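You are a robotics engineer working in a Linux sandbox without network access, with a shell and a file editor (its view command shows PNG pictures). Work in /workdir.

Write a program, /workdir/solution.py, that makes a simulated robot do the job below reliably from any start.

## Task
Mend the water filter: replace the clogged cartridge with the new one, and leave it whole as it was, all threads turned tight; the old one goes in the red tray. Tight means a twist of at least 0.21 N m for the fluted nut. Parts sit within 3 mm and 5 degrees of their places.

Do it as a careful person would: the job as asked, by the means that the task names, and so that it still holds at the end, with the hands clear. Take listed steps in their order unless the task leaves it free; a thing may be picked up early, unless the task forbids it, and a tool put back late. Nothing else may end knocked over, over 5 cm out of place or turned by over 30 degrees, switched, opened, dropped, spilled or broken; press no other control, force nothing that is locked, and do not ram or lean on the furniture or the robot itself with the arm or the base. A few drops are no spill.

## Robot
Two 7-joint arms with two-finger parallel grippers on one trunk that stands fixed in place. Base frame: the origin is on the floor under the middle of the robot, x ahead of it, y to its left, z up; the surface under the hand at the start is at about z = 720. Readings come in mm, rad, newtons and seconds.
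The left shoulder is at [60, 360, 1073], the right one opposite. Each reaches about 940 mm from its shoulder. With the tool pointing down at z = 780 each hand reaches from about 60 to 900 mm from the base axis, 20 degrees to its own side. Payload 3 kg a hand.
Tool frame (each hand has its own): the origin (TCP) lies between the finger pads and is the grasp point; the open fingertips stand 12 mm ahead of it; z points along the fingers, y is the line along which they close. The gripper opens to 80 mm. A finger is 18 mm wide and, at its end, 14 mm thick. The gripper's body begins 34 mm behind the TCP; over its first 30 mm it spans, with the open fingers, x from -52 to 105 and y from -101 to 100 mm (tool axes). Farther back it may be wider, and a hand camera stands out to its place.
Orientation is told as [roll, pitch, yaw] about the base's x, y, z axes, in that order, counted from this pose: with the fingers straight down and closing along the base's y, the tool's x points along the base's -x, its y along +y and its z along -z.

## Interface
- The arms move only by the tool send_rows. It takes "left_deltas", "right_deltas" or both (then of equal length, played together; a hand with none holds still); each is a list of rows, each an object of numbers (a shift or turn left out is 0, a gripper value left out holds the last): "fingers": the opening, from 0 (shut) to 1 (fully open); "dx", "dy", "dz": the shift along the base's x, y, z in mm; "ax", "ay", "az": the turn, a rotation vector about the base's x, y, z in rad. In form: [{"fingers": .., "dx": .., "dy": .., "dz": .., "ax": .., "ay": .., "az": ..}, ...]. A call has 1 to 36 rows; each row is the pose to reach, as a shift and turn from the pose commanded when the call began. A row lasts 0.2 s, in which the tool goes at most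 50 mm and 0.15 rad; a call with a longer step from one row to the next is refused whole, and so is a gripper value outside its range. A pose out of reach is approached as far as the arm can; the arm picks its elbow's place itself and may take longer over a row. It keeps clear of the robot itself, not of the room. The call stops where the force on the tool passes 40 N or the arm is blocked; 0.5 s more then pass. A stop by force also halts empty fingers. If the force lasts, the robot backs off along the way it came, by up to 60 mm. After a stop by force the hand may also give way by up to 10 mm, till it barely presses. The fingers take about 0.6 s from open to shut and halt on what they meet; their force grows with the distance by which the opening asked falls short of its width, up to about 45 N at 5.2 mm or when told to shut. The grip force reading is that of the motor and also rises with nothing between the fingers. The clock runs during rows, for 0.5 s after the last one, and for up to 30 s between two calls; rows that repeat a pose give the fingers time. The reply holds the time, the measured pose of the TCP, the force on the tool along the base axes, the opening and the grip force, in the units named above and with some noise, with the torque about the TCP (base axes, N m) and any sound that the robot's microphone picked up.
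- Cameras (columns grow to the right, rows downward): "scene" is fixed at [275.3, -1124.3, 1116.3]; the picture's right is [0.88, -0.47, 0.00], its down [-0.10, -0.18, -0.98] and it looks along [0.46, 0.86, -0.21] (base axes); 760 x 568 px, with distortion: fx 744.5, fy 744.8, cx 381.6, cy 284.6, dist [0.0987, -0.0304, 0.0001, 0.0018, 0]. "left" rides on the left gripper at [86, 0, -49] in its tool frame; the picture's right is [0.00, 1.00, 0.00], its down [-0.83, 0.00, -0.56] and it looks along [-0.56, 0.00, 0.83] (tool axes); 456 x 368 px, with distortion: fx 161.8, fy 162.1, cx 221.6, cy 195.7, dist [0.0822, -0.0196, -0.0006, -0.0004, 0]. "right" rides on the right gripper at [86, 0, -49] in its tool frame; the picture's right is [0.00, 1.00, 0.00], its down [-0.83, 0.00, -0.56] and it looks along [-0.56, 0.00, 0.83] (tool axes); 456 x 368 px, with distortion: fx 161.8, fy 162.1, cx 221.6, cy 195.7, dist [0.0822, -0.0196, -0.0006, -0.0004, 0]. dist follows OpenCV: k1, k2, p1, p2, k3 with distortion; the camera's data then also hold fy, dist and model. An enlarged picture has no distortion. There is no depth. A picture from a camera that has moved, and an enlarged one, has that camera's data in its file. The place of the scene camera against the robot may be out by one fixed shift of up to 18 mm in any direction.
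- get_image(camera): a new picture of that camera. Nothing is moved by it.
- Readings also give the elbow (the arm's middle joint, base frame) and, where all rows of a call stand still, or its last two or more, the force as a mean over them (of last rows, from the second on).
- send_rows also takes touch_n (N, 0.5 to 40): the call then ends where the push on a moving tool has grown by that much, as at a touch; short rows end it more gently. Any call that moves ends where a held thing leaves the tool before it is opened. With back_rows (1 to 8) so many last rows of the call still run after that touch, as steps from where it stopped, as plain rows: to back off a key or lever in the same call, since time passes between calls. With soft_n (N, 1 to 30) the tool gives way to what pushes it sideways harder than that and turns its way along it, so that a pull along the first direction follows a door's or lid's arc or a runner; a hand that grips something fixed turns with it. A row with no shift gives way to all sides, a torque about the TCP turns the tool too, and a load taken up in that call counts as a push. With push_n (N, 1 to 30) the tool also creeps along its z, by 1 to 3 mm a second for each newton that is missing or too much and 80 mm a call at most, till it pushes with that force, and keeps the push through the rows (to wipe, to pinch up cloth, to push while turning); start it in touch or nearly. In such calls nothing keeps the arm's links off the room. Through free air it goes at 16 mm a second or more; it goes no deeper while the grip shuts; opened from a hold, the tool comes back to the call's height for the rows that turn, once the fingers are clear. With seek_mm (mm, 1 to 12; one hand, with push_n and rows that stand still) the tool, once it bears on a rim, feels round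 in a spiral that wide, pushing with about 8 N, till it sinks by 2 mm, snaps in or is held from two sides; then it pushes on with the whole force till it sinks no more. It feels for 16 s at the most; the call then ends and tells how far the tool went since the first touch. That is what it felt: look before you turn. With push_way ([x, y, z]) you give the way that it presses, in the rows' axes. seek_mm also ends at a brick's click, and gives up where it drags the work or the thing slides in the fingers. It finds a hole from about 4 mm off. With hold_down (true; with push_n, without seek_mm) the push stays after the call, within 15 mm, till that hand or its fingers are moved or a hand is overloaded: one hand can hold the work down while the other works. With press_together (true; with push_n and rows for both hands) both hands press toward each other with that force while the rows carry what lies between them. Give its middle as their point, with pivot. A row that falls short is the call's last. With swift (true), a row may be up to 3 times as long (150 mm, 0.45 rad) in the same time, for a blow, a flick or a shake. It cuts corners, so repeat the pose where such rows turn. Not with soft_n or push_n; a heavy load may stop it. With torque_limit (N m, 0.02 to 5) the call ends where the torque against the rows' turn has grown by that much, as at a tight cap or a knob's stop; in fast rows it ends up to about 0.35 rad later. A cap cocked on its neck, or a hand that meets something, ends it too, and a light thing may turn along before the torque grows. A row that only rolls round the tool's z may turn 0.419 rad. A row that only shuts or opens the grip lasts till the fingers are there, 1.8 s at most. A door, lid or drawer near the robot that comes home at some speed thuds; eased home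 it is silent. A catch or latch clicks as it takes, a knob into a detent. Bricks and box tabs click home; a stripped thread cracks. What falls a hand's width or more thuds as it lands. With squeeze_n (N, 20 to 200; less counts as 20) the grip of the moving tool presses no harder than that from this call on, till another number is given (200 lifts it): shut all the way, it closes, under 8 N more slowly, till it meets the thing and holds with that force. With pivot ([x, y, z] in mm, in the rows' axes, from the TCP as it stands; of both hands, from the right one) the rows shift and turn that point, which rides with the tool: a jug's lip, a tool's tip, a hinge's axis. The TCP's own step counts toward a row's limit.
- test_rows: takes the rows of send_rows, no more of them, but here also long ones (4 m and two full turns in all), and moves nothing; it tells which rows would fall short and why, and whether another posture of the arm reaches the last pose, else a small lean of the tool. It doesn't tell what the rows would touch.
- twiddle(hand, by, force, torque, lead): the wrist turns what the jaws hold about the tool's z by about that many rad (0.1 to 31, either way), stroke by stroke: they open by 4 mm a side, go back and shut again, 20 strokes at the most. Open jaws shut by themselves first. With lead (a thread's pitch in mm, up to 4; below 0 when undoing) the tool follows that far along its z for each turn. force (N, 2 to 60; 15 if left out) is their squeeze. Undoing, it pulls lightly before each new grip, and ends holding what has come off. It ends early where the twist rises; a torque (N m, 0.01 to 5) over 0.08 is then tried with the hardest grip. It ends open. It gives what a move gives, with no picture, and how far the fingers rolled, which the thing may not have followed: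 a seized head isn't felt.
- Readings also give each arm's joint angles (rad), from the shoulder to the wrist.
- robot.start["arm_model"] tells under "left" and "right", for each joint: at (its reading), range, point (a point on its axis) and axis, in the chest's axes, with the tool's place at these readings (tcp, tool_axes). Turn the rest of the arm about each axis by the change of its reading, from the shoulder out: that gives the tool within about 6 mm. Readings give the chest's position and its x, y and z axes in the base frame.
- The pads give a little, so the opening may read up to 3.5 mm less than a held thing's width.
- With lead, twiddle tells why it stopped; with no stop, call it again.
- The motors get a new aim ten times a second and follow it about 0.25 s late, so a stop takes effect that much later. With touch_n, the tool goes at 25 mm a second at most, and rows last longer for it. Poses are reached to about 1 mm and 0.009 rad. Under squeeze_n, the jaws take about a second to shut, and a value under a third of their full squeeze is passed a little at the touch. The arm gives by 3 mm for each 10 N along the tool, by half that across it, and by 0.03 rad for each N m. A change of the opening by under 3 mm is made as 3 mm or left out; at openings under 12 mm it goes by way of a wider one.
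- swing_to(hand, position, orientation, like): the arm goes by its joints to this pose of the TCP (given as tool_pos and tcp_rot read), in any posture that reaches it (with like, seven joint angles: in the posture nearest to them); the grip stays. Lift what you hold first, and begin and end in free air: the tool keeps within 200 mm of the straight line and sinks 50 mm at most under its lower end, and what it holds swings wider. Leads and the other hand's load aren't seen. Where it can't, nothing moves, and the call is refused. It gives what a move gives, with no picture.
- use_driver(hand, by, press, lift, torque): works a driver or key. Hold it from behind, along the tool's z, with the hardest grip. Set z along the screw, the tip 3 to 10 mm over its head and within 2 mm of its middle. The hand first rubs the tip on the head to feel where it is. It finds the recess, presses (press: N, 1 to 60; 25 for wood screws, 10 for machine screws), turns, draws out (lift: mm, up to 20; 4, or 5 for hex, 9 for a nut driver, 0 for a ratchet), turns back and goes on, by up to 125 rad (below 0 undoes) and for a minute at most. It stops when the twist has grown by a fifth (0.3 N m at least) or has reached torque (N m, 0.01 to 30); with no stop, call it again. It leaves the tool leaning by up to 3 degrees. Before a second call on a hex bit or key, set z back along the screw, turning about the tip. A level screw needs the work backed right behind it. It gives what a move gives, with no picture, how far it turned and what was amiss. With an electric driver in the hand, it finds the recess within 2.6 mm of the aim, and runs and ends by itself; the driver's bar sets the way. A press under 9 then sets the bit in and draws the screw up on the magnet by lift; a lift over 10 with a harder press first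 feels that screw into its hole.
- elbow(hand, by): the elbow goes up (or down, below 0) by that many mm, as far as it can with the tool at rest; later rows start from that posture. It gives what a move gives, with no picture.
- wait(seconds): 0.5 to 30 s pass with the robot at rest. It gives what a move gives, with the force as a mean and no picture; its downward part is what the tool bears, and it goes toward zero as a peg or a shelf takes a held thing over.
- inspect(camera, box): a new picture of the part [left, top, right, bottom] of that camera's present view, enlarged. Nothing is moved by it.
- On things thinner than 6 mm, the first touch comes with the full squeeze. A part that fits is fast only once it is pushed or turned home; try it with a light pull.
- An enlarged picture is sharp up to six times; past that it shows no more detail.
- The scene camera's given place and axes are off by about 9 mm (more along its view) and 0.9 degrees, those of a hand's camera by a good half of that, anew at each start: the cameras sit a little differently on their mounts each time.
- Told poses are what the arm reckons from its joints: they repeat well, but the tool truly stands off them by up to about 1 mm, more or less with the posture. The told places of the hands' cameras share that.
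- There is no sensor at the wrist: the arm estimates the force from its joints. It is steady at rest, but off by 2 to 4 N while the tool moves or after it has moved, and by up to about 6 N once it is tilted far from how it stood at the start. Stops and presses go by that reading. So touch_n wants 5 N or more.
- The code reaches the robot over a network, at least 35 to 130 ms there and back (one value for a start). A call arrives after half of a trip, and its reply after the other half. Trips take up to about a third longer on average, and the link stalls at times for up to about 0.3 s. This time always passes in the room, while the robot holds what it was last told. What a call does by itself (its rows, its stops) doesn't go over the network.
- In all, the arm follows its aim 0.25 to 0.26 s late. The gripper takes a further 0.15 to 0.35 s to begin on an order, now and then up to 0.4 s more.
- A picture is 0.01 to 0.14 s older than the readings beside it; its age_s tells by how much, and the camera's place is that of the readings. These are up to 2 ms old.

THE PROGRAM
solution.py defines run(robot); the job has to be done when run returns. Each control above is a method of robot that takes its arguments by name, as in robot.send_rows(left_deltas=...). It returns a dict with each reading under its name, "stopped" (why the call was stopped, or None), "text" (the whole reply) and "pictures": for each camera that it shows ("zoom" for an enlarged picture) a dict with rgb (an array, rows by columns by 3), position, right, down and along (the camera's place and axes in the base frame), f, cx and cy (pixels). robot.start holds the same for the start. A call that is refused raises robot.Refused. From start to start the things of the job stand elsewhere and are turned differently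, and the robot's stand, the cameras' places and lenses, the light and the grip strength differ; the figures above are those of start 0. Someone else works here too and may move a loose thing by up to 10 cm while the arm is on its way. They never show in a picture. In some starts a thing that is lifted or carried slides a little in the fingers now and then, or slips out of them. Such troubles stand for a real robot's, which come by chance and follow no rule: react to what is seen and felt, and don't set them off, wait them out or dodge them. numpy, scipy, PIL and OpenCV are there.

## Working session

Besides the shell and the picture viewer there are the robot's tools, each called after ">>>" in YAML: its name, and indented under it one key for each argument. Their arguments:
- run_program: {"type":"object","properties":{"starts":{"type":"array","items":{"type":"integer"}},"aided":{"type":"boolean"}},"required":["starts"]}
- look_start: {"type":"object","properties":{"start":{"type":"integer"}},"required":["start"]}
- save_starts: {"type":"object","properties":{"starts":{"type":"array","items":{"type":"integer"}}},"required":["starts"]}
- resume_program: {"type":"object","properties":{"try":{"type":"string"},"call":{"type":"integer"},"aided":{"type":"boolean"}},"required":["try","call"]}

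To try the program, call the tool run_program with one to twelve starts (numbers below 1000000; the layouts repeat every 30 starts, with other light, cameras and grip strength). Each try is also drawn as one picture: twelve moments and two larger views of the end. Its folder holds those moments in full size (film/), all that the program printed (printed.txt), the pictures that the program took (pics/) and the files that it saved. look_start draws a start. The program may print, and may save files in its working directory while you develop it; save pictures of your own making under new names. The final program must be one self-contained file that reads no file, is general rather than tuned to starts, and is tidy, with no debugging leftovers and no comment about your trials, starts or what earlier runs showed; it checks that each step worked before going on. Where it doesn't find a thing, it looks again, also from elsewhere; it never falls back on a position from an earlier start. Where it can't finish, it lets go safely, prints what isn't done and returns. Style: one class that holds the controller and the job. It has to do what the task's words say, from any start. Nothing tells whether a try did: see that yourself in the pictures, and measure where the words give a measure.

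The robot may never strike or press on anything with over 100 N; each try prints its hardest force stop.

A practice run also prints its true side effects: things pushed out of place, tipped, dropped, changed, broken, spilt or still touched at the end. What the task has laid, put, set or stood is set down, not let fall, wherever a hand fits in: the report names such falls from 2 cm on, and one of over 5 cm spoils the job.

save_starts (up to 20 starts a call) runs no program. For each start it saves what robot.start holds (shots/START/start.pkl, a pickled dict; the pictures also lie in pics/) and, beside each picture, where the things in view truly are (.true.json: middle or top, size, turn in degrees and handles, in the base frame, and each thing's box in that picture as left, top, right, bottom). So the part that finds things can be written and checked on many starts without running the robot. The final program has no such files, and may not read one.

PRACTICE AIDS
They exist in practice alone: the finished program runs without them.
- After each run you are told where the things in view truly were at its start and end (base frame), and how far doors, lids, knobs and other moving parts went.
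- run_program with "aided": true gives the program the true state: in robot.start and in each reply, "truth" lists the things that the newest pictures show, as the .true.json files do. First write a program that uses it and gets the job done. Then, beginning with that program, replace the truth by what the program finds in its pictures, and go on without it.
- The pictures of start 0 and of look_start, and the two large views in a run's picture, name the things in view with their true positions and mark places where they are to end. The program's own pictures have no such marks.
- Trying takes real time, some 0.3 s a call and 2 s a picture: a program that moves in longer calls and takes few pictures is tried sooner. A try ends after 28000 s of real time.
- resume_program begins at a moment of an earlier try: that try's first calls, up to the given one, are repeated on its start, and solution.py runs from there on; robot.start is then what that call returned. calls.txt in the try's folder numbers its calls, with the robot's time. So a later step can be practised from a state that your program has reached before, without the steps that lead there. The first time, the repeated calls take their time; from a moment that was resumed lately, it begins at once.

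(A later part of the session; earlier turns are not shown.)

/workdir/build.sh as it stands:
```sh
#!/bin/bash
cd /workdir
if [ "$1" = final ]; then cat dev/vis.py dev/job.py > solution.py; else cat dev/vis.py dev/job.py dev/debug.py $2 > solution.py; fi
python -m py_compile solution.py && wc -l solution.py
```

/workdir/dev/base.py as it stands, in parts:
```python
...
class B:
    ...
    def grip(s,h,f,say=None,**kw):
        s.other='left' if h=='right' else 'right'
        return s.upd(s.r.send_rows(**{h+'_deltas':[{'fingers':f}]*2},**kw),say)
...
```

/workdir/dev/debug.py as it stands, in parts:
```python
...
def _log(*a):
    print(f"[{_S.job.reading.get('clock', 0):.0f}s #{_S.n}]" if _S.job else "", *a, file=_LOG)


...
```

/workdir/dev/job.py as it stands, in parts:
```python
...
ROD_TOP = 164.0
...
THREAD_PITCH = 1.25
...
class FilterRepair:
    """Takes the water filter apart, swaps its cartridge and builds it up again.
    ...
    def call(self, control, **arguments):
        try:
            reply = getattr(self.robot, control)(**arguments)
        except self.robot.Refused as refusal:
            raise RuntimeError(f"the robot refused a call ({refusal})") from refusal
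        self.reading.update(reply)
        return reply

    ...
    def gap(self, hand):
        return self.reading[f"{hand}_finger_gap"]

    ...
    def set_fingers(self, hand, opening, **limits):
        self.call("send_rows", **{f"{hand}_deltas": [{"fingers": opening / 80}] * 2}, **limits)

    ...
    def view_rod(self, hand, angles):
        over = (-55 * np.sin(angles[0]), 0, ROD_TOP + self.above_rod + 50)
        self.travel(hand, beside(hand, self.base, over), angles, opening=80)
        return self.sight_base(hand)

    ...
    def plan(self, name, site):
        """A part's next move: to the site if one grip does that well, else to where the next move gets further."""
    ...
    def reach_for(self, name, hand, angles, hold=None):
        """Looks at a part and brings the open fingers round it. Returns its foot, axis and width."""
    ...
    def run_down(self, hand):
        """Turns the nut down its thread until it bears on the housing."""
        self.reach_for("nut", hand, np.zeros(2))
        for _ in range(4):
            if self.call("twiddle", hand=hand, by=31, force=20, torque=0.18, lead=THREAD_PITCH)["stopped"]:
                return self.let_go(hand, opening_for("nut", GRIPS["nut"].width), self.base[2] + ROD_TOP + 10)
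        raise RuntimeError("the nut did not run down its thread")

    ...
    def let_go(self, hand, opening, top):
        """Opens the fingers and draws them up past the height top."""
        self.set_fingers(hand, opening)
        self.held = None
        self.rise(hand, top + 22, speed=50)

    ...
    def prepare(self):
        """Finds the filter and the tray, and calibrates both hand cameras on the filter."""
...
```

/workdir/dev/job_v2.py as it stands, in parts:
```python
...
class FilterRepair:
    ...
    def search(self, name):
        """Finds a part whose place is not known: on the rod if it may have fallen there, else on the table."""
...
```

>>> run_program:
  starts: [124,125,126,127,128,129,130,131,132,133,134,135]

```text
start 124: the program ran to its end; ended at 799 s after 269 calls; force stops 0; side effects: none; picture: runs/026_start124/film.png
truly, at the start (base frame, mm): water filter base middle [774.0, 23.0, 802.0], turned -99.0 degrees; new cartridge middle [780.0, 348.0, 762.0], turned 137.0 degrees; sealing cap middle [764.0, 45.0, 840.0], turned -99.0 degrees; clear filter housing middle [764.0, 45.0, 810.0], turned -99.0 degrees; fluted nut middle [764.0, 45.0, 880.0], turned -99.0 degrees; clogged cartridge middle [764.0, 45.0, 790.0], turned -99.0 degrees; scrap top [686.0, -281.0, 724.0], turned -62.0 degrees; red tray middle [686.0, -281.0, 735.0], turned -62.0 degrees
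truly, at the end (base frame, mm): water filter base middle [774.0, 23.0, 802.0], turned -99.0 degrees; new cartridge middle [765.0, 45.0, 790.0], turned 114.0 degrees; sealing cap middle [764.0, 45.0, 840.0], turned -98.0 degrees; clear filter housing middle [765.0, 45.0, 810.0], turned -98.0 degrees; fluted nut middle [764.0, 45.0, 880.0], turned -102.0 degrees; clogged cartridge middle [677.0, -288.0, 766.0], turned -121.0 degrees; scrap top [686.0, -281.0, 724.0], turned -62.0 degrees; red tray middle [686.0, -281.0, 735.0], turned -62.0 degrees

start 125: the program ran to its end; ended at 898 s after 335 calls; force stops 0; side effects: none; picture: runs/026_start125/film.png
truly, at the start (base frame, mm): water filter base middle [741.0, 154.0, 802.0], turned -106.0 degrees; new cartridge middle [927.0, 265.0, 762.0], turned 29.0 degrees; sealing cap middle [734.0, 177.0, 840.0], turned -106.0 degrees; clear filter housing middle [734.0, 177.0, 810.0], turned -106.0 degrees; fluted nut middle [734.0, 177.0, 880.0], turned -106.0 degrees; clogged cartridge middle [734.0, 177.0, 790.0], turned -106.0 degrees; scrap top [790.0, -169.0, 724.0], turned -77.0 degrees; red tray middle [790.0, -169.0, 735.0], turned -77.0 degrees
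truly, at the end (base frame, mm): water filter base middle [741.0, 154.0, 802.0], turned -106.0 degrees; new cartridge middle [734.0, 178.0, 790.0], turned 15.0 degrees; sealing cap middle [734.0, 176.0, 840.0], turned -106.0 degrees; clear filter housing middle [734.0, 177.0, 810.0], turned -105.0 degrees; fluted nut middle [734.0, 177.0, 880.0], turned -129.0 degrees; clogged cartridge middle [778.0, -172.0, 766.0], turned -127.0 degrees; scrap top [790.0, -169.0, 724.0], turned -77.0 degrees

start 126: the program ran to its end; ended at 821 s after 275 calls; force stops 0; side effects: none; picture: runs/026_start126/film.png
truly, at the start (base frame, mm): water filter base middle [753.0, 95.0, 802.0], turned -105.0 degrees; new cartridge middle [796.0, 254.0, 762.0], turned -137.0 degrees; sealing cap middle [746.0, 118.0, 840.0], turned -105.0 degrees; clear filter housing middle [746.0, 118.0, 810.0], turned -105.0 degrees; fluted nut middle [746.0, 118.0, 880.0], turned -105.0 degrees; clogged cartridge middle [746.0, 118.0, 790.0], turned -105.0 degrees; scrap top [721.0, -152.0, 724.0], turned -96.0 degrees; red tray middle [721.0, -152.0, 735.0], turned -96.0 degrees
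truly, at the end (base frame, mm): water filter base middle [753.0, 95.0, 802.0], turned -105.0 degrees; new cartridge middle [746.0, 118.0, 790.0], turned -148.0 degrees; sealing cap middle [746.0, 117.0, 840.0], turned -105.0 degrees; clear filter housing middle [747.0, 118.0, 810.0], turned -105.0 degrees; fluted nut middle [746.0, 118.0, 880.0], turned -122.0 degrees; clogged cartridge middle [723.0, -151.0, 766.0], turned -123.0 degrees; scrap top [721.0, -152.0, 724.0], turned -96.0 degrees

start 127: the program ran to its end; ended at 841 s after 280 calls; force stops 0; side effects: none; picture: runs/026_start127/film.png
truly, at the start (base frame, mm): water filter base middle [749.0, -76.0, 802.0], turned -75.0 degrees; new cartridge middle [911.0, 72.0, 762.0], turned 148.0 degrees; sealing cap middle [731.0, -60.0, 840.0], turned -75.0 degrees; clear filter housing middle [731.0, -60.0, 810.0], turned -75.0 degrees; fluted nut middle [731.0, -60.0, 880.0], turned -75.0 degrees; clogged cartridge middle [731.0, -60.0, 790.0], turned -75.0 degrees; scrap top [704.0, -343.0, 724.0], turned -93.0 degrees; red tray middle [704.0, -343.0, 735.0], turned -93.0 degrees
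truly, at the end (base frame, mm): water filter base middle [749.0, -76.0, 802.0], turned -75.0 degrees; new cartridge middle [732.0, -60.0, 790.0], turned 134.0 degrees; sealing cap middle [731.0, -60.0, 840.0], turned -73.0 degrees; clear filter housing middle [731.0, -61.0, 810.0], turned -75.0 degrees; fluted nut middle [731.0, -60.0, 880.0], turned -100.0 degrees; clogged cartridge middle [704.0, -345.0, 766.0], turned -98.0 degrees; scrap top [704.0, -343.0, 724.0], turned -93.0 degrees; red tray middle [704.0, -343.0, 735.0], turned -93.0 degrees

start 128: the program ran to its end; ended at 892 s after 322 calls; force stops 0; side effects: none; picture: runs/026_start128/film.png
truly, at the start (base frame, mm): water filter base middle [797.0, -57.0, 802.0], turned -65.0 degrees; new cartridge middle [643.0, 1.0, 762.0], turned 7.0 degrees; sealing cap middle [776.0, -44.0, 840.0], turned -65.0 degrees; clear filter housing middle [776.0, -44.0, 810.0], turned -65.0 degrees; fluted nut middle [776.0, -44.0, 880.0], turned -65.0 degrees; clogged cartridge middle [776.0, -44.0, 790.0], turned -65.0 degrees; scrap top [763.0, -513.0, 724.0], turned -126.0 degrees
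truly, at the end (base frame, mm): water filter base middle [797.0, -57.0, 802.0], turned -65.0 degrees; new cartridge middle [777.0, -45.0, 790.0], turned 8.0 degrees; sealing cap middle [777.0, -44.0, 840.0], turned -64.0 degrees; clear filter housing middle [776.0, -44.0, 810.0], turned -65.0 degrees; fluted nut middle [776.0, -44.0, 880.0], turned 85.0 degrees; clogged cartridge middle [760.0, -514.0, 766.0], turned -101.0 degrees; scrap top [763.0, -513.0, 724.0], turned -126.0 degrees; red tray middle [763.0, -513.0, 735.0], turned -126.0 degrees

start 129: the program ran to its end; ended at 800 s after 272 calls; force stops 0; side effects: none; picture: runs/026_start129/film.png
truly, at the start (base frame, mm): water filter base middle [816.0, 94.0, 802.0], turned -97.0 degrees; new cartridge middle [600.0, 198.0, 762.0], turned -101.0 degrees; sealing cap middle [805.0, 116.0, 840.0], turned -97.0 degrees; clear filter housing middle [805.0, 116.0, 810.0], turned -97.0 degrees; fluted nut middle [805.0, 116.0, 880.0], turned -97.0 degrees; clogged cartridge middle [805.0, 116.0, 790.0], turned -97.0 degrees; scrap top [763.0, -204.0, 724.0], turned -111.0 degrees; red tray middle [763.0, -204.0, 735.0], turned -111.0 degrees
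truly, at the end (base frame, mm): water filter base middle [816.0, 94.0, 802.0], turned -97.0 degrees; new cartridge middle [806.0, 116.0, 790.0], turned -116.0 degrees; sealing cap middle [806.0, 115.0, 840.0], turned -92.0 degrees; clear filter housing middle [806.0, 116.0, 810.0], turned -97.0 degrees; fluted nut middle [805.0, 116.0, 880.0], turned -101.0 degrees; clogged cartridge middle [751.0, -197.0, 766.0], turned -117.0 degrees; scrap top [763.0, -204.0, 724.0], turned -111.0 degrees

start 130: the program ran to its end; ended at 792 s after 270 calls; force stops 0; side effects: none; picture: runs/026_start130/film.png
truly, at the start (base frame, mm): water filter base middle [810.0, 67.0, 802.0], turned -94.0 degrees; new cartridge middle [813.0, 270.0, 762.0], turned -16.0 degrees; sealing cap middle [798.0, 88.0, 840.0], turned -94.0 degrees; clear filter housing middle [798.0, 88.0, 810.0], turned -94.0 degrees; fluted nut middle [798.0, 88.0, 880.0], turned -94.0 degrees; clogged cartridge middle [798.0, 88.0, 790.0], turned -94.0 degrees; scrap top [727.0, -355.0, 724.0], turned -128.0 degrees
truly, at the end (base frame, mm): water filter base middle [810.0, 67.0, 802.0], turned -94.0 degrees; new cartridge middle [798.0, 88.0, 790.0], turned -29.0 degrees; sealing cap middle [798.0, 87.0, 840.0], turned -90.0 degrees; clear filter housing middle [798.0, 88.0, 810.0], turned -93.0 degrees; fluted nut middle [798.0, 88.0, 880.0], turned -100.0 degrees; clogged cartridge middle [727.0, -355.0, 766.0], turned -124.0 degrees; scrap top [727.0, -355.0, 724.0], turned -128.0 degrees; red tray middle [727.0, -355.0, 735.0], turned -128.0 degrees

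start 131: the program ran to its end; ended at 893 s after 317 calls; force stops 0; side effects: none; picture: runs/026_start131/film.png
truly, at the start (base frame, mm): water filter base middle [787.0, -25.0, 802.0], turned -43.0 degrees; new cartridge middle [730.0, 259.0, 762.0], turned 77.0 degrees; sealing cap middle [764.0, -20.0, 840.0], turned -43.0 degrees; clear filter housing middle [764.0, -20.0, 810.0], turned -43.0 degrees; fluted nut middle [764.0, -20.0, 880.0], turned -43.0 degrees; clogged cartridge middle [764.0, -20.0, 790.0], turned -43.0 degrees; scrap top [794.0, -267.0, 724.0], turned -54.0 degrees
truly, at the end (base frame, mm): water filter base middle [787.0, -25.0, 802.0], turned -43.0 degrees; new cartridge middle [764.0, -20.0, 790.0], turned 54.0 degrees; sealing cap middle [763.0, -20.0, 840.0], turned -41.0 degrees; clear filter housing middle [764.0, -20.0, 810.0], turned -35.0 degrees; fluted nut middle [764.0, -20.0, 880.0], turned 122.0 degrees; clogged cartridge middle [774.0, -264.0, 766.0], turned -60.0 degrees; scrap top [794.0, -267.0, 724.0], turned -54.0 degrees

start 132: the program ran to its end; ended at 872 s after 290 calls; force stops 0; side effects: none; picture: runs/026_start132/film.png
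truly, at the start (base frame, mm): water filter base middle [762.0, -116.0, 802.0], turned -131.0 degrees; new cartridge middle [860.0, 78.0, 762.0], turned -143.0 degrees; sealing cap middle [765.0, -92.0, 840.0], turned -131.0 degrees; clear filter housing middle [765.0, -92.0, 810.0], turned -131.0 degrees; fluted nut middle [765.0, -92.0, 880.0], turned -131.0 degrees; clogged cartridge middle [765.0, -92.0, 790.0], turned -131.0 degrees; scrap top [831.0, -426.0, 724.0], turned -105.0 degrees
truly, at the end (base frame, mm): water filter base middle [762.0, -116.0, 802.0], turned -131.0 degrees; new cartridge middle [764.0, -92.0, 790.0], turned -155.0 degrees; sealing cap middle [766.0, -91.0, 840.0], turned -133.0 degrees; clear filter housing middle [766.0, -91.0, 810.0], turned -131.0 degrees; fluted nut middle [765.0, -92.0, 880.0], turned 31.0 degrees; clogged cartridge middle [830.0, -426.0, 766.0], turned -163.0 degrees; scrap top [831.0, -426.0, 724.0], turned -105.0 degrees

start 133: the program ran to its end; ended at 847 s after 302 calls; force stops 0; side effects: none; picture: runs/026_start133/film.png
truly, at the start (base frame, mm): water filter base middle [805.0, -16.0, 802.0], turned -38.0 degrees; new cartridge middle [721.0, 289.0, 762.0], turned -176.0 degrees; sealing cap middle [781.0, -14.0, 840.0], turned -38.0 degrees; clear filter housing middle [781.0, -14.0, 810.0], turned -38.0 degrees; fluted nut middle [781.0, -14.0, 880.0], turned -38.0 degrees; clogged cartridge middle [781.0, -14.0, 790.0], turned -38.0 degrees; scrap top [865.0, -314.0, 724.0], turned -114.0 degrees
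truly, at the end (base frame, mm): water filter base middle [805.0, -16.0, 802.0], turned -38.0 degrees; new cartridge middle [780.0, -14.0, 790.0], turned 160.0 degrees; sealing cap middle [781.0, -14.0, 840.0], turned -43.0 degrees; clear filter housing middle [781.0, -13.0, 810.0], turned -42.0 degrees; fluted nut middle [781.0, -14.0, 880.0], turned 125.0 degrees; clogged cartridge middle [846.0, -322.0, 766.0], turned -64.0 degrees; scrap top [865.0, -314.0, 724.0], turned -114.0 degrees

start 134: the program ran to its end; ended at 815 s after 271 calls; force stops 0; side effects: none; picture: runs/026_start134/film.png
truly, at the start (base frame, mm): water filter base middle [795.0, 66.0, 802.0], turned -97.0 degrees; new cartridge middle [663.0, 290.0, 762.0], turned 77.0 degrees; sealing cap middle [785.0, 88.0, 840.0], turned -97.0 degrees; clear filter housing middle [785.0, 88.0, 810.0], turned -97.0 degrees; fluted nut middle [785.0, 88.0, 880.0], turned -97.0 degrees; clogged cartridge middle [785.0, 88.0, 790.0], turned -97.0 degrees; scrap top [784.0, -360.0, 724.0], turned -78.0 degrees; red tray middle [784.0, -360.0, 735.0], turned -78.0 degrees
truly, at the end (base frame, mm): water filter base middle [795.0, 66.0, 802.0], turned -97.0 degrees; new cartridge middle [784.0, 89.0, 790.0], turned 59.0 degrees; sealing cap middle [785.0, 88.0, 840.0], turned -92.0 degrees; clear filter housing middle [785.0, 88.0, 810.0], turned -96.0 degrees; fluted nut middle [785.0, 88.0, 880.0], turned -97.0 degrees; clogged cartridge middle [784.0, -361.0, 766.0], turned -129.0 degrees; scrap top [784.0, -360.0, 724.0], turned -78.0 degrees; red tray middle [784.0, -360.0, 735.0], turned -78.0 degrees

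start 135: the program ran to its end; ended at 870 s after 293 calls; force stops 0; side effects: none; picture: runs/026_start135/film.png
truly, at the start (base frame, mm): water filter base middle [759.0, -41.0, 802.0], turned -46.0 degrees; new cartridge middle [820.0, 168.0, 762.0], turned -21.0 degrees; sealing cap middle [736.0, -35.0, 840.0], turned -46.0 degrees; clear filter housing middle [736.0, -35.0, 810.0], turned -46.0 degrees; fluted nut middle [736.0, -35.0, 880.0], turned -46.0 degrees; clogged cartridge middle [736.0, -35.0, 790.0], turned -46.0 degrees; scrap top [736.0, -313.0, 724.0], turned -74.0 degrees; red tray middle [736.0, -313.0, 735.0], turned -74.0 degrees
truly, at the end (base frame, mm): water filter base middle [759.0, -41.0, 802.0], turned -46.0 degrees; new cartridge middle [736.0, -36.0, 790.0], turned -38.0 degrees; sealing cap middle [736.0, -36.0, 840.0], turned -53.0 degrees; clear filter housing middle [736.0, -36.0, 810.0], turned -44.0 degrees; fluted nut middle [736.0, -35.0, 880.0], turned -72.0 degrees; clogged cartridge middle [733.0, -351.0, 766.0], turned -70.0 degrees; scrap top [736.0, -313.0, 724.0], turned -74.0 degrees; red tray middle [736.0, -313.0, 735.0], turned -74.0 degrees
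```

```bash
cd /workdir; wc -c runs/026_start*/printed.txt | tail -13; grep -v "fit p\|posture" runs/025_start122/log.txt | tail -32 | cut -c1-330 | head -16; python - <<'EOF'
import glob,re
import numpy as np
rows=[]
for f in sorted(glob.glob('/workdir/runs/0[12]*_start*/log.txt')):
    L=open(f).read().split('\n')
    y0=None
    for i,l in enumerate(L):
        m=re.search(r'truth fluted nut \[(.*)\] (\S+) (\S+)',l)
        if m and y0 is None: y0=float(m[3])
        if "torque_limit" in l:
            before=[re.search(r'truth fluted nut \[(.*)\] (\S+) (\S+)',k) for k in L[:i]]; before=[b for b in before if b][-1:]
            after=[re.search(r'truth fluted nut \[(.*)\] (\S+) (\S+)',k) for k in L[i:]]; after=[b for b in after if b][:1]
            T=re.search(r'T (\[[^\]]*\])',l)[1]; row=re.search(r'row (\d+)',l)
            if before:
                yb=float(before[0][3]); ya=float(after[0][3]) if after else yb
                rows.append((f.split('/')[-2],row and int(row[1]),eval(T)[2],(ya-yb+180)%360-180,(ya-y0+180)%360-180))
print(len(rows))
for r in rows[-45:]: print(*r)
EOF
python - <<'EOF'
from PIL import Image
import glob
ims=[Image.open(f'/workdir/runs/026_start{s}/film.png').crop((52,600,587,1000)).resize((428,320)) for s in range(124,136)]
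M=Image.new('RGB',(428*4,320*3))
for i,m in enumerate(ims): M.paste(m,(428*(i%4),320*(i//4)))
M.save('/tmp/a.png')
EOF
```

```text
0 runs/026_start124/printed.txt
0 runs/026_start125/printed.txt
0 runs/026_start126/printed.txt
0 runs/026_start127/printed.txt
0 runs/026_start128/printed.txt
0 runs/026_start129/printed.txt
0 runs/026_start130/printed.txt
0 runs/026_start131/printed.txt
0 runs/026_start132/printed.txt
0 runs/026_start133/printed.txt
0 runs/026_start134/printed.txt
0 runs/026_start135/printed.txt
0 total
[933s #147] slide_down (left,[698.9 247.4 868.6]) -> True 
[938s #151]    truth clear filter housing [700.0, 248.0, 810.0] 0 -147.0
[938s #152] bring (nut,rod)
[938s #152] plan (nut,rod) -> {name=nut grip={hand=left start=[0.00 0.00] axis=[0.00 0.00 1.00] hold=None margin=30.00 strain=0.00} site=rod spot=[699.9 247.6 872.0] angles=[0.00 0.00] merit=160.00 margin=30.00} 
[938s #152] take (nut,{hand=left start=[0.00 0.00] axis=[0.00 0.00 1.00] hold=None margin=30.00 strain=0.00})
[938s #152] sight_part (left,nut,[0.00 0.00])
[952s #159] feel_down (left,[569.9 305.0 734.6],0) -> 0.18 
[958s #162] thread_on ({name=nut grip={hand=left start=[0.00 0.00] axis=[0.00 0.00 1.00] hold=None margin=30.00 strain=0.00} site=rod spot=[699.9 247.6 872.0] angles=[0.00 0.00] merit=160.00 margin=30.00})
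[961s #165]    truth fluted nut [658.0, 158.0, 907.0] 0 -169.0
[961s #166] gauge_load () -> None {name=nut grip={hand=left start=[0.00 0.00] axis=[0.00 0.00 1.00] hold=None margin=30.00 strain=0.00} width=30 foot=[0.84 0.02 15.3] axis=[0.00 0.00 -1.00] planned_axis=[0.00 0.00 -1.00]}
[969s #171] slide_down (left,[699.7 247.5 894.9]) -> True 
[973s #175]    truth clear filter housing [701.0, 248.0, 810.0] 0 -147.0
[973s #175]    truth fluted nut [700.0, 248.0, 888.0] 0 -163.0
[978s #180] feel_down (left,[699.8 247.9 893.7],0) -> 0.07 
[1044s #181]    twiddle {'hand': 'left', 'by': 31, 'force': 20, 'torque': 0.18, 'lead': 1.25} STOP None pos [699.7, 248.1, 892.7] F [1.2, 0.9, 0.8] T [-0.04, 0.16, 0.4] gap 43.5 ['fingers rolled: 19.548', 'strokes: 7']
[1107s #182]    twiddle {'hand': 'left', 'by': 31, 'force': 20, 'torque': 0.18, 'lead': 1.25} STOP None pos [699.5, 248.6, 890.2] F [1.8, 0.4, 0.9] T [0.04, -0.04, 0.19] gap 42.3 ['fingers rolled: 15.708', 'strokes: 6']
50
013_start22 12 0.31 -6.0 -11.0
013_start27 18 0.01 -13.0 -40.0
013_start29 19 -0.4 -10.0 -4.0
013_start5 24 0.21 -19.0 -35.0
014_start1 17 0.05 -17.0 143.0
014_start12 8 0.29 0.0 168.0
014_start14 8 -0.07 -8.0 -42.0
014_start15 14 0.04 -13.0 -144.0
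014_start3 24 -0.29 -14.0 168.0
014_start6 20 0.19 -18.0 -2.0
015_start12 14 0.21 -6.0 160.0
015_start21 3 -0.46 0.0 -44.0
015_start24 16 -0.18 -11.0 -12.0
015_start25 25 -0.2 -13.0 161.0
015_start4 13 0.09 -6.0 -6.0
016_start10 12 -0.06 -3.0 -6.0
016_start3 16 0.04 -14.0 176.0
016_start31 8 -0.31 0.0 -132.0
016_start39 13 0.15 -7.0 -137.0
016_start43 18 -0.12 -15.0 158.0
016_start8 31 0.01 -12.0 -13.0
018_start44 18 -0.01 -9.0 -9.0
018_start46 9 0.06 0.0 -1.0
018_start49 16 -0.13 -7.0 -27.0
018_start50 23 -0.03 -23.0 -27.0
018_start52 18 -0.03 -11.0 28.0
018_start54 15 -0.28 -8.0 -11.0
019_start23 20 0.12 -16.0 -40.0
019_start35 3 0.15 -3.0 -15.0
019_start45 14 -0.33 -7.0 169.0
019_start53 4 -0.18 0.0 -68.0
019_start60 22 -0.3 -13.0 -25.0
019_start61 17 -0.14 -9.0 141.0
019_start62 9 -0.16 0.0 -28.0
019_start63 3 -0.06 -3.0 -154.0
019_start64 14 0.04 -14.0 -45.0
019_start65 36 0.34 -14.0 -17.0
022_start32 16 0.03 -8.0 -38.0
022_start55 8 0.09 -7.0 -40.0
022_start66 2 0.29 0.0 -21.0
022_start67 19 0.15 -13.0 147.0
022_start70 7 0.27 0.0 0.0
022_start72 10 -0.24 -9.0 163.0
022_start74 14 0.08 -7.0 -5.0
025_start122 3 0.02 -3.0 -20.0
```

View /tmp/a.png

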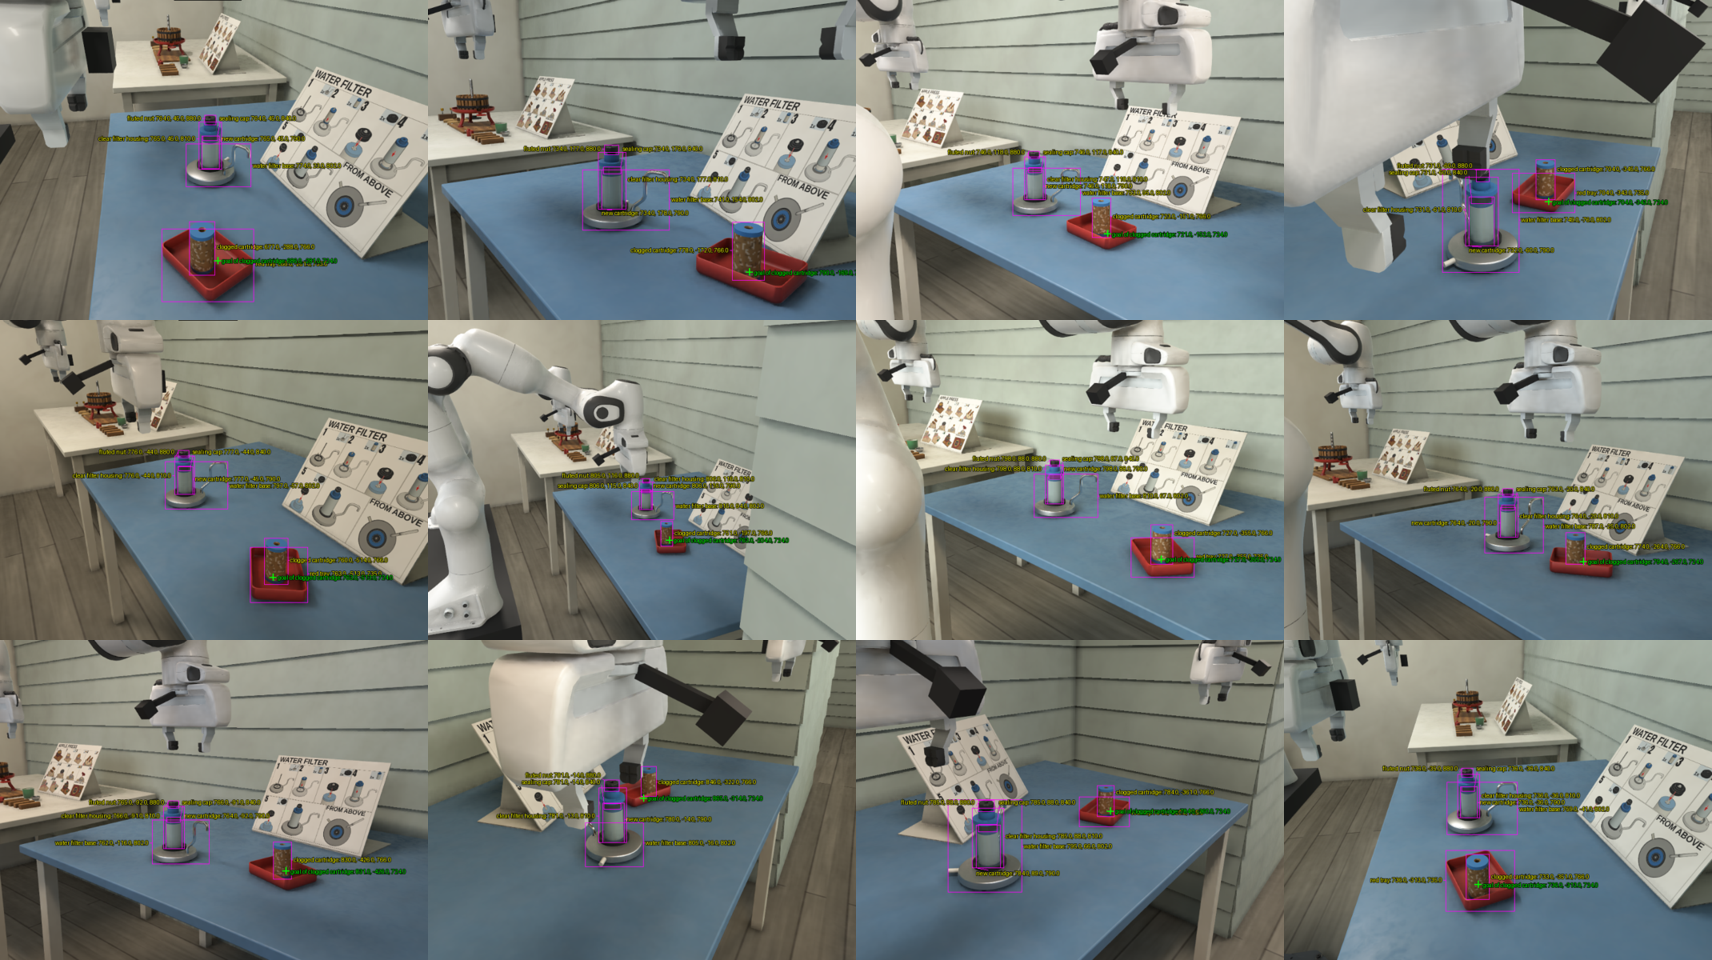

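```bash
cd /workdir; for r in 025_start122 022_start66 019_start63 019_start35 019_start53 015_start21 022_start74 022_start67; do echo == $r; grep -v "fit p\|posture" runs/$r/log.txt | grep -B7 -A3 "torque_limit" | grep "twiddle\|torque_limit\|truth fluted" | sed 's/{[^}]*}//' | cut -c1-400; done; tail -45 runs/025_start122/calls.txt | head -30; grep -n "tighten" runs/025_start122/log.txt
```

```text
== 025_start122
[1044s #181]    twiddle  STOP None pos [699.7, 248.1, 892.7] F [1.2, 0.9, 0.8] T [-0.04, 0.16, 0.4] gap 43.5 ['fingers rolled: 19.548', 'strokes: 7']
[1107s #182]    twiddle  STOP None pos [699.5, 248.6, 890.2] F [1.8, 0.4, 0.9] T [0.04, -0.04, 0.19] gap 42.3 ['fingers rolled: 15.708', 'strokes: 6']
[1133s #183]    twiddle  STOP the twist at the wrist rose to the torque asked for pos [699.3, 247.4, 889.7] F [1.1, 0.8, -0.3] T [-0.01, -0.08, 0.29] gap 42.3 ['fingers rolled: 2.618', 'strokes: 3']
[1140s #187]    truth fluted nut [700.0, 248.0, 880.0] 0 -167.0
[1148s #194]    send_rows  STOP stopped in row 3 (left hand): the torque grew by the amount asked; the commanded pose is now the measured one pos [699.9, 247.9, 886.4] F [0.3, 0.6, 1.9] T [-0.19, -0.21, 0.02] gap 27.4 []
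[1152s #198]    truth fluted nut [700.0, 248.0, 880.0] 0 -170.0
== 022_start66
[1040s #400]    twiddle  STOP None pos [746.2, 117.4, 886.2] F [0.3, 0.2, 0.3] T [-0.07, 0.08, 0.12] gap 42.3 ['fingers rolled: 15.708', 'strokes: 6']
[1067s #401]    twiddle  STOP the twist at the wrist rose to the torque asked for pos [745.4, 117.8, 885.9] F [0.0, -0.1, 0.5] T [-0.02, 0.02, 0.04] gap 42.3 ['fingers rolled: 2.618', 'strokes: 3']
[1076s #406]    truth fluted nut [746.0, 118.0, 880.0] 0 -110.0
[1098s #418]    truth fluted nut [746.0, 118.0, 880.0] 0 -126.0
[1106s #424]    send_rows  STOP stopped in row 2 (left hand): the torque grew by the amount asked; the commanded pose is now the measured one pos [746.3, 117.8, 886.8] F [-0.3, -0.5, 1.9] T [-0.09, 0.11, 0.29] gap 28.0 []
== 019_start63
[985s #377]    twiddle  STOP None pos [754.0, -40.3, 892.2] F [-0.6, 0.0, -0.3] T [0.05, -0.06, 0.17] gap 45.4 ['fingers rolled: 17.453', 'strokes: 7']
[1051s #378]    twiddle  STOP None pos [753.3, -41.1, 888.6] F [0.6, 1.2, -0.6] T [0.01, 0.22, 0.03] gap 45.4 ['fingers rolled: 15.882', 'strokes: 6']
[1088s #379]    twiddle  STOP the twist at the wrist rose to the torque asked for pos [754.0, -40.6, 887.8] F [-1.2, -0.5, -1.4] T [0.1, -0.04, -0.1] gap 45.9 ['fingers rolled: 4.102', 'strokes: 4']
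[1093s #383]    truth fluted nut [754.0, -40.0, 880.0] 0 154.0
[1103s #391]    send_rows  STOP stopped in row 3 (right hand): the torque grew by the amount asked; the commanded pose is now the measured one pos [754.7, -39.9, 886.5] F [0.0, 1.1, -0.6] T [0.42, 0.02, -0.06] gap 29.2 []
[1107s #395]    truth fluted nut [754.0, -40.0, 880.0] 0 151.0
== 019_start35
[830s #327]    twiddle  STOP None pos [734.7, 176.2, 891.1] F [0.0, 0.7, 1.3] T [0.06, 0.15, 0.03] gap 45.5 ['fingers rolled: 19.373', 'strokes: 7']
[896s #328]    twiddle  STOP None pos [734.5, 176.5, 888.1] F [-0.6, 0.1, 1.2] T [0.05, -0.01, 0.12] gap 45.5 ['fingers rolled: 15.708', 'strokes: 6']
[922s #329]    twiddle  STOP the twist at the wrist rose to the torque asked for pos [734.5, 176.4, 887.9] F [-0.7, 1.7, 1.1] T [-0.1, -0.07, 0.1] gap 45.5 ['fingers rolled: 2.356', 'strokes: 3']
[929s #333]    truth fluted nut [734.0, 177.0, 880.0] 0 -118.0
[938s #341]    send_rows  STOP stopped in row 3 (left hand): the torque grew by the amount asked; the commanded pose is now the measured one pos [734.1, 176.5, 887.2] F [-0.5, 1.9, 2.1] T [0.14, -0.12, 0.15] gap 28.3 []
[942s #345]    truth fluted nut [734.0, 177.0, 880.0] 0 -121.0
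== 019_start53
[1358s #502]    twiddle  STOP None pos [716.3, 69.5, 885.9] F [-1.6, 0.3, -2.7] T [0.02, 0.11, 0.01] gap 45.3 ['fingers rolled: 15.708', 'strokes: 6']
[1396s #503]    twiddle  STOP the twist at the wrist rose to the torque asked for pos [716.0, 70.3, 884.3] F [-0.7, 0.2, -2.6] T [-0.04, 0.22, 0.04] gap 46.0 ['fingers rolled: 4.66', 'strokes: 4']
[1401s #507]    truth fluted nut [716.0, 70.0, 880.0] 0 -157.0
[1425s #519]    truth fluted nut [716.0, 70.0, 880.0] 0 -172.0
[1432s #525]    send_rows  STOP stopped in row 4 (right hand): the torque grew by the amount asked; the commanded pose is now the measured one pos [715.6, 69.5, 885.7] F [-0.7, 1.0, -2.9] T [-0.17, 0.03, -0.18] gap 27.1 []
== 015_start21
[945s #347]    truth fluted nut [715.0, 0.0, 880.0] 0 -80.0
[966s #360]    truth fluted nut [715.0, 0.0, 880.0] 0 -92.0
[989s #373]    truth fluted nut [715.0, 0.0, 880.0] 0 -98.0
[998s #381]    send_rows  STOP stopped in row 3 (left hand): the torque grew by the amount asked; the commanded pose is now the measured one pos [716.6, -1.1, 889.0] F [-1.4, -0.7, 0.8] T [0.09, -0.38, -0.46] gap 27.4 []
== 022_start74
[1003s #430]    twiddle  STOP None pos [785.3, 87.0, 891.4] F [-1.8, 0.0, -0.9] T [-0.05, -0.19, 0.06] gap 42.6 ['fingers rolled: 19.199', 'strokes: 7']
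[1067s #431]    twiddle  STOP None pos [785.7, 87.7, 889.5] F [-1.0, 1.1, -0.1] T [-0.14, -0.11, 0.12] gap 42.6 ['fingers rolled: 15.708', 'strokes: 6']
[1094s #432]    twiddle  STOP the twist at the wrist rose to the torque asked for pos [784.9, 87.7, 888.9] F [-0.3, 0.5, -1.7] T [-0.13, 0.03, 0.06] gap 42.6 ['fingers rolled: 2.601', 'strokes: 3']
[1101s #436]    truth fluted nut [785.0, 88.0, 880.0] 0 -95.0
[1114s #444]    send_rows  STOP stopped in row 14 (left hand): the torque grew by the amount asked; the commanded pose is now the measured one pos [785.4, 87.8, 887.2] F [0.2, -0.3, -0.5] T [-0.03, -0.39, 0.08] gap 27.4 []
[1118s #448]    truth fluted nut [785.0, 88.0, 880.0] 0 -102.0
== 022_start67
[1127s #460]    twiddle  STOP the twist at the wrist rose to the torque asked for pos [730.7, -59.4, 884.3] F [-0.2, -1.9, -0.7] T [0.08, -0.02, -0.05] gap 45.4 ['fingers rolled: 3.752', 'strokes: 4']
[1132s #464]    truth fluted nut [731.0, -60.0, 880.0] 0 85.0
[1146s #472]    send_rows  STOP stopped in row 19 (right hand): the torque grew by the amount asked; the commanded pose is now the measured one pos [730.3, -59.2, 887.1] F [1.7, -2.1, -0.5] T [-0.04, 0.24, 0.15] gap 27.2 []
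[1150s #476]    truth fluted nut [731.0, -60.0, 880.0] 0 72.0
449 966.8 s send_rows
450 968.7 s send_rows
451 970.3 s send_rows
452 971.6 s send_rows
453 972.8 s send_rows
454 972.9 s inspect
455 973.0 s inspect
456 974.2 s send_rows
457 975.2 s send_rows
458 976.1 s send_rows
459 977.9 s send_rows
460 1044.0 s twiddle
461 1106.9 s twiddle
462 1132.9 s twiddle
463 1134.2 s send_rows
464 1135.6 s send_rows
465 1140.2 s send_rows
466 1140.2 s inspect
467 1140.4 s inspect
468 1141.6 s send_rows
469 1142.5 s send_rows
470 1144.3 s send_rows
471 1145.8 s send_rows
472 1146.8 s send_rows
473 1148.0 s send_rows
474 1149.4 s send_rows
475 1150.8 s send_rows
476 1151.9 s send_rows
477 1152.0 s inspect
478 1152.1 s inspect
165:[1136s #185] tighten (left)
```

```bash
cd /workdir; cat > /tmp/probe.py <<'EOF'
import numpy as np
def run(robot):
    h = "left"
    f = open("log.txt", "w", buffering=1)
    def show(tag, r):
        print(tag, "rot", r[h+"_tcp_rot"], "T", r[h+"_ft_torque"], "F", r[h+"_ft_force"], "z", r[h+"_tool_pos"][2], "gap", r[h+"_finger_gap"], r.get("stopped"), file=f)
        return r
    def rows(tag, rr, **k):
        return show(tag, robot.send_rows(**{h+"_deltas": rr}, **k))
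    def yaw():
        r = robot.inspect(camera=h, box=[150, 150, 300, 280])
        print("   truth", [(t["name"][:7], t["yaw"]) for t in r["truth"] if t["name"] in ("fluted nut", "water filter base", "clear filter housing")], file=f)
    show("start", robot.start); yaw()
    for i in range(7):
        for k in range(3):
            rows("turn", [{"az": -0.02}] * 3)
        show("wait", robot.wait(seconds=1))
        rows("open", [{"fingers": 0.45}] * 2)
        show("wait", robot.wait(seconds=1))
        yaw()
        rows("shut", [{"fingers": 0.0}] * 2, squeeze_n=200)
EOF
cp /tmp/probe.py solution.py
```

```text
(no output)
```

>>> resume_program:
  try: "025_start122"
  call: 473
  aided: true

```text
start 122: the program ran to its end; ended at 1219 s after 57 calls; force stops 0; side effects: wf nut is still touched; picture: runs/027_start122/film.png
truly, at the start (base frame, mm): water filter base middle [690.0, 226.0, 802.0], turned -147.0 degrees; new cartridge middle [885.0, 172.0, 762.0], turned -115.0 degrees; sealing cap middle [700.0, 248.0, 840.0], turned -147.0 degrees; clear filter housing middle [700.0, 248.0, 810.0], turned -147.0 degrees; fluted nut middle [700.0, 248.0, 880.0], turned -147.0 degrees; clogged cartridge middle [700.0, 248.0, 790.0], turned -147.0 degrees; scrap top [833.0, -207.0, 724.0], turned -117.0 degrees
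truly, at the end (base frame, mm): water filter base middle [690.0, 226.0, 802.0], turned -148.0 degrees; new cartridge middle [700.0, 247.0, 790.0], turned -113.0 degrees; sealing cap middle [700.0, 248.0, 840.0], turned -145.0 degrees; clear filter housing middle [701.0, 248.0, 810.0], turned -148.0 degrees; fluted nut middle [700.0, 248.0, 880.0], turned 175.0 degrees; clogged cartridge middle [820.0, -201.0, 766.0], turned 170.0 degrees; scrap top [833.0, -207.0, 724.0], turned -117.0 degrees
```

```bash
cd /workdir; cp dev/solution_026.py solution.py; cat runs/027_start122/log.txt
```

```text
start rot [0.009, 0.0, -0.335] T [-0.3, 0.44, -0.12] F [2.3, 1.2, 1.3] z 890.1 gap 27.1 stopped in row 11 (left hand): the torque grew by the amount asked; the commanded pose is now the measured one
   truth [('water f', -147.0), ('clear f', -147.0), ('fluted ', -176.0)]
turn rot [0.007, 0.0, -0.34] T [-0.29, 0.13, 0.24] F [0.2, 0.8, 1.6] z 890.1 gap 27.1 None
turn rot [0.007, 0.0, -0.354] T [-0.54, 0.44, 0.34] F [1.3, 1.3, 1.9] z 890.1 gap 27.1 None
turn rot [0.005, -0.002, -0.375] T [0.19, -0.1, 0.84] F [2.3, 0.5, 1.0] z 890.1 gap 27.1 None
wait rot [0.005, -0.002, -0.381] T [-0.25, 0.11, 0.25] F [0.8, 1.2, 1.5] z 890.1 gap 27.1 None
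open rot [0.004, -0.002, -0.389] T [-0.15, 0.02, 0.31] F [1.8, 2.0, 1.1] z 890.2 gap 36.1 None
wait rot [0.004, -0.002, -0.389] T [-0.15, 0.03, 0.31] F [1.9, 2.0, 1.1] z 890.1 gap 36.1 None
   truth [('water f', -147.0), ('clear f', -147.0), ('fluted ', -178.0)]
shut rot [0.004, 0.0, -0.385] T [-0.26, 0.31, 0.52] F [3.1, 2.5, 1.2] z 890.1 gap 27.4 None
turn rot [0.005, -0.002, -0.393] T [0.13, -0.19, 0.96] F [2.5, 1.3, 1.2] z 890.1 gap 27.4 None
turn rot [0.003, -0.002, -0.415] T [-0.23, 0.28, 0.73] F [2.4, 1.6, 0.3] z 890.1 gap 27.4 None
turn rot [0.003, -0.002, -0.433] T [0.06, -0.34, 0.43] F [-0.9, 0.4, 0.2] z 890.1 gap 27.4 None
wait rot [0.004, -0.002, -0.438] T [0.16, -0.34, 0.43] F [1.0, 0.6, -0.4] z 890.1 gap 27.4 None
open rot [0.007, 0.0, -0.448] T [-0.29, -0.05, 0.06] F [1.8, 1.7, -0.7] z 890.1 gap 36.3 None
wait rot [0.007, 0.0, -0.448] T [-0.3, -0.04, 0.06] F [1.9, 1.7, -0.7] z 890.1 gap 36.3 None
   truth [('water f', -147.0), ('clear f', -148.0), ('fluted ', 180.0)]
shut rot [0.007, 0.0, -0.443] T [-0.12, -0.17, 0.37] F [2.7, 1.4, -0.6] z 890.1 gap 27.4 None
turn rot [0.005, -0.002, -0.454] T [-0.2, -0.25, 0.52] F [1.0, 1.3, -0.6] z 890.1 gap 27.4 None
turn rot [0.003, -0.002, -0.476] T [-0.07, -0.21, 0.51] F [1.8, 1.9, -0.2] z 890.1 gap 27.6 None
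turn rot [0.005, -0.004, -0.492] T [-0.35, 0.12, 0.52] F [1.7, 2.3, -0.1] z 890.1 gap 27.6 None
wait rot [0.005, -0.002, -0.499] T [-0.4, 0.31, 0.3] F [1.8, 2.6, 0.7] z 890.1 gap 27.6 None
open rot [0.005, -0.002, -0.508] T [-0.17, 0.05, 0.06] F [1.5, 1.6, 0.2] z 890.1 gap 35.6 None
wait rot [0.005, -0.002, -0.508] T [-0.18, 0.06, 0.06] F [1.5, 1.6, 0.3] z 890.1 gap 35.6 None
   truth [('water f', -147.0), ('clear f', -148.0), ('fluted ', 179.0)]
shut rot [0.004, -0.002, -0.505] T [-0.17, 0.05, 0.05] F [1.0, 1.2, 0.7] z 890.1 gap 27.6 None
turn rot [0.004, -0.002, -0.515] T [-0.02, -0.15, 0.57] F [0.7, 1.2, 0.1] z 890.1 gap 27.6 None
turn rot [0.004, -0.003, -0.534] T [-0.08, -0.07, 0.73] F [1.9, 1.2, -0.4] z 890.1 gap 27.8 None
turn rot [0.009, -0.002, -0.557] T [0.04, -0.15, 0.78] F [1.0, 0.6, 0.2] z 890.1 gap 28.1 None
wait rot [0.011, -0.002, -0.562] T [-0.03, -0.05, 0.78] F [2.0, 1.2, 0.3] z 890.1 gap 28.1 None
open rot [0.011, -0.001, -0.571] T [-0.05, 0.04, 0.32] F [1.5, 0.6, 0.7] z 890.1 gap 36.1 None
wait rot [0.011, -0.001, -0.571] T [-0.06, 0.04, 0.32] F [1.4, 0.6, 0.8] z 890.1 gap 36.1 None
   truth [('water f', -148.0), ('clear f', -148.0), ('fluted ', 177.0)]
shut rot [0.01, -0.002, -0.569] T [-0.23, 0.29, 0.42] F [2.1, 0.9, 1.0] z 890.1 gap 28.1 None
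turn rot [0.007, -0.004, -0.576] T [0.11, -0.22, 0.8] F [1.2, -0.1, 0.8] z 890.1 gap 28.1 None
turn rot [0.005, -0.005, -0.593] T [-0.33, 0.12, 0.65] F [0.8, -0.5, 0.7] z 890.1 gap 28.3 None
turn rot [0.005, 0.003, -0.617] T [0.12, -0.11, 0.61] F [0.1, -0.4, 0.6] z 890.1 gap 28.3 None
wait rot [0.004, 0.004, -0.623] T [0.15, -0.15, 0.61] F [0.6, -0.3, 0.5] z 890.1 gap 28.3 None
open rot [0.004, 0.003, -0.632] T [0.08, 0.13, 0.13] F [1.2, 0.0, 0.7] z 890.1 gap 36.3 None
wait rot [0.004, 0.003, -0.632] T [0.07, 0.13, 0.12] F [1.2, 0.1, 0.7] z 890.1 gap 36.3 None
   truth [('water f', -148.0), ('clear f', -148.0), ('fluted ', 177.0)]
shut rot [0.004, 0.003, -0.628] T [-0.08, 0.46, 0.08] F [1.5, -0.1, 0.6] z 890.2 gap 28.3 None
turn rot [0.005, 0.0, -0.637] T [0.13, 0.03, 0.57] F [0.6, -1.6, 0.3] z 890.2 gap 28.5 None
turn rot [0.005, 0.0, -0.658] T [0.27, 0.08, 0.57] F [1.5, -2.2, 0.6] z 890.2 gap 28.5 None
turn rot [0.005, 0.0, -0.681] T [0.04, 0.08, 0.7] F [1.4, -1.1, 0.2] z 890.2 gap 28.8 None
wait rot [0.003, 0.0, -0.686] T [0.11, 0.1, 0.55] F [1.1, -1.6, 0.3] z 890.2 gap 28.8 None
open rot [0.009, 0.001, -0.688] T [0.04, 0.14, 0.17] F [2.5, 1.0, 0.1] z 890.4 gap 35.6 None
wait rot [0.009, 0.001, -0.688] T [0.04, 0.15, 0.17] F [2.6, 1.0, 0.1] z 890.3 gap 35.6 None
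   truth [('water f', -148.0), ('clear f', -148.0), ('fluted ', 176.0)]
shut rot [0.007, 0.001, -0.688] T [-0.16, 0.39, 0.11] F [1.1, 0.2, 1.6] z 890.4 gap 28.8 None
turn rot [0.005, 0.0, -0.696] T [0.03, 0.16, 0.73] F [2.2, -1.3, 0.6] z 890.4 gap 28.8 None
turn rot [0.007, 0.002, -0.719] T [-0.4, 0.45, 0.49] F [-0.1, -1.3, 1.8] z 890.4 gap 28.8 None
turn rot [0.007, 0.0, -0.737] T [0.13, -0.07, 0.76] F [0.4, -1.9, 1.3] z 890.4 gap 29.0 None
wait rot [0.005, 0.001, -0.742] T [0.22, -0.09, 0.58] F [0.0, -2.3, 1.3] z 890.4 gap 29.0 None
open rot [0.005, 0.001, -0.742] T [0.05, 0.13, 0.28] F [1.9, 0.8, 1.4] z 890.4 gap 35.9 None
wait rot [0.005, 0.001, -0.742] T [0.05, 0.13, 0.28] F [1.9, 0.7, 1.3] z 890.4 gap 35.9 None
   truth [('water f', -148.0), ('clear f', -148.0), ('fluted ', 175.0)]
shut rot [0.005, 0.001, -0.742] T [0.28, -0.07, 0.31] F [1.0, 0.5, 1.5] z 890.4 gap 29.0 None
```

```bash
cd /workdir; cat > /tmp/probe.py <<'EOF'


def _yaw(self, hand):
    r = self.robot.inspect(camera=hand, box=[150, 150, 300, 280])
    t = {t["name"]: t for t in r["truth"] if "yaw" in t}
    return [t.get(n, {}).get("yaw", np.nan) for n in ("fluted nut", "water filter base")]


def _probe(self):
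    self.prepare()
    hand = self.plan("nut", "table").grip.hand
    self.view_rod(hand, np.zeros(2))
    y0 = _yaw(self, hand)
    _log("PROBE", hand, y0, [t for t in self.reading.get("truth", []) if t["name"] == "fluted nut"])
    rel = lambda: (lambda y: (y[0] - y0[0] - y[1] + y0[1] + 180) % 360 - 180)(_yaw(self, hand))
    def step(az):
        r = self.robot.send_rows(**{f"{hand}_deltas": [{"az": az}]})
        self.reading.update(r)
        if "crack" in r["text"] or r["stopped"]:
            _log("PROBE text", r["text"])
        return r[hand + "_ft_torque"][2], r[hand + "_tcp_rot"][2], r[hand + "_finger_gap"]
    for cycle in range(2):
        self.reach_for("nut", hand, np.zeros(2))
        self.call("twiddle", hand=hand, by=-4, force=25, torque=1.0, lead=-THREAD_PITCH)
        self.let_go(hand, 48, self.base[2] + ROD_TOP + 10)
        _log("PROBE undone", rel())
        self.run_down(hand)
        _log("PROBE run down", rel())
        for stroke in range(2):
            self.reach_for("nut", hand, np.zeros(2))
            idle = np.array([step(-0.03) for _ in range(12)])
            _log("PROBE idle", idle[:, 0].tolist(), f"mean {idle[:, 0].mean():.2f} sd {idle[:, 0].std():.2f}")
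            self.set_fingers(hand, 0, squeeze_n=200)
            self.call("send_rows", **{f"{hand}_deltas": [{"dz": -1.5}, {"dz": -3.0}]})
            start = self.reading[hand + "_tcp_rot"][2]
            _log("PROBE shut", rel(), self.gap(hand), self.reading[hand + "_grasp_force"], self.reading[hand + "_ft_force"])
            for block in range(6):
                s = np.array([step(-0.03) for _ in range(4)])
                _log("PROBE turn", f"hand {np.degrees(s[-1, 1] - start):.0f} nut {rel():.0f} twist {s[:, 0].mean() - idle[:, 0].mean():.2f} lag {s[-1, 1] - start + 0.12 * (block + 1):.3f}", s[:, 0].tolist(), s[-1, 2])
            self.let_go(hand, 48, self.base[2] + ROD_TOP + 5)
            _log("PROBE end", rel(), "base", _yaw(self, hand)[1] - y0[1])


FilterRepair.mend = _probe
EOF
./build.sh x /tmp/probe.py
```

```text
1690 solution.py
```

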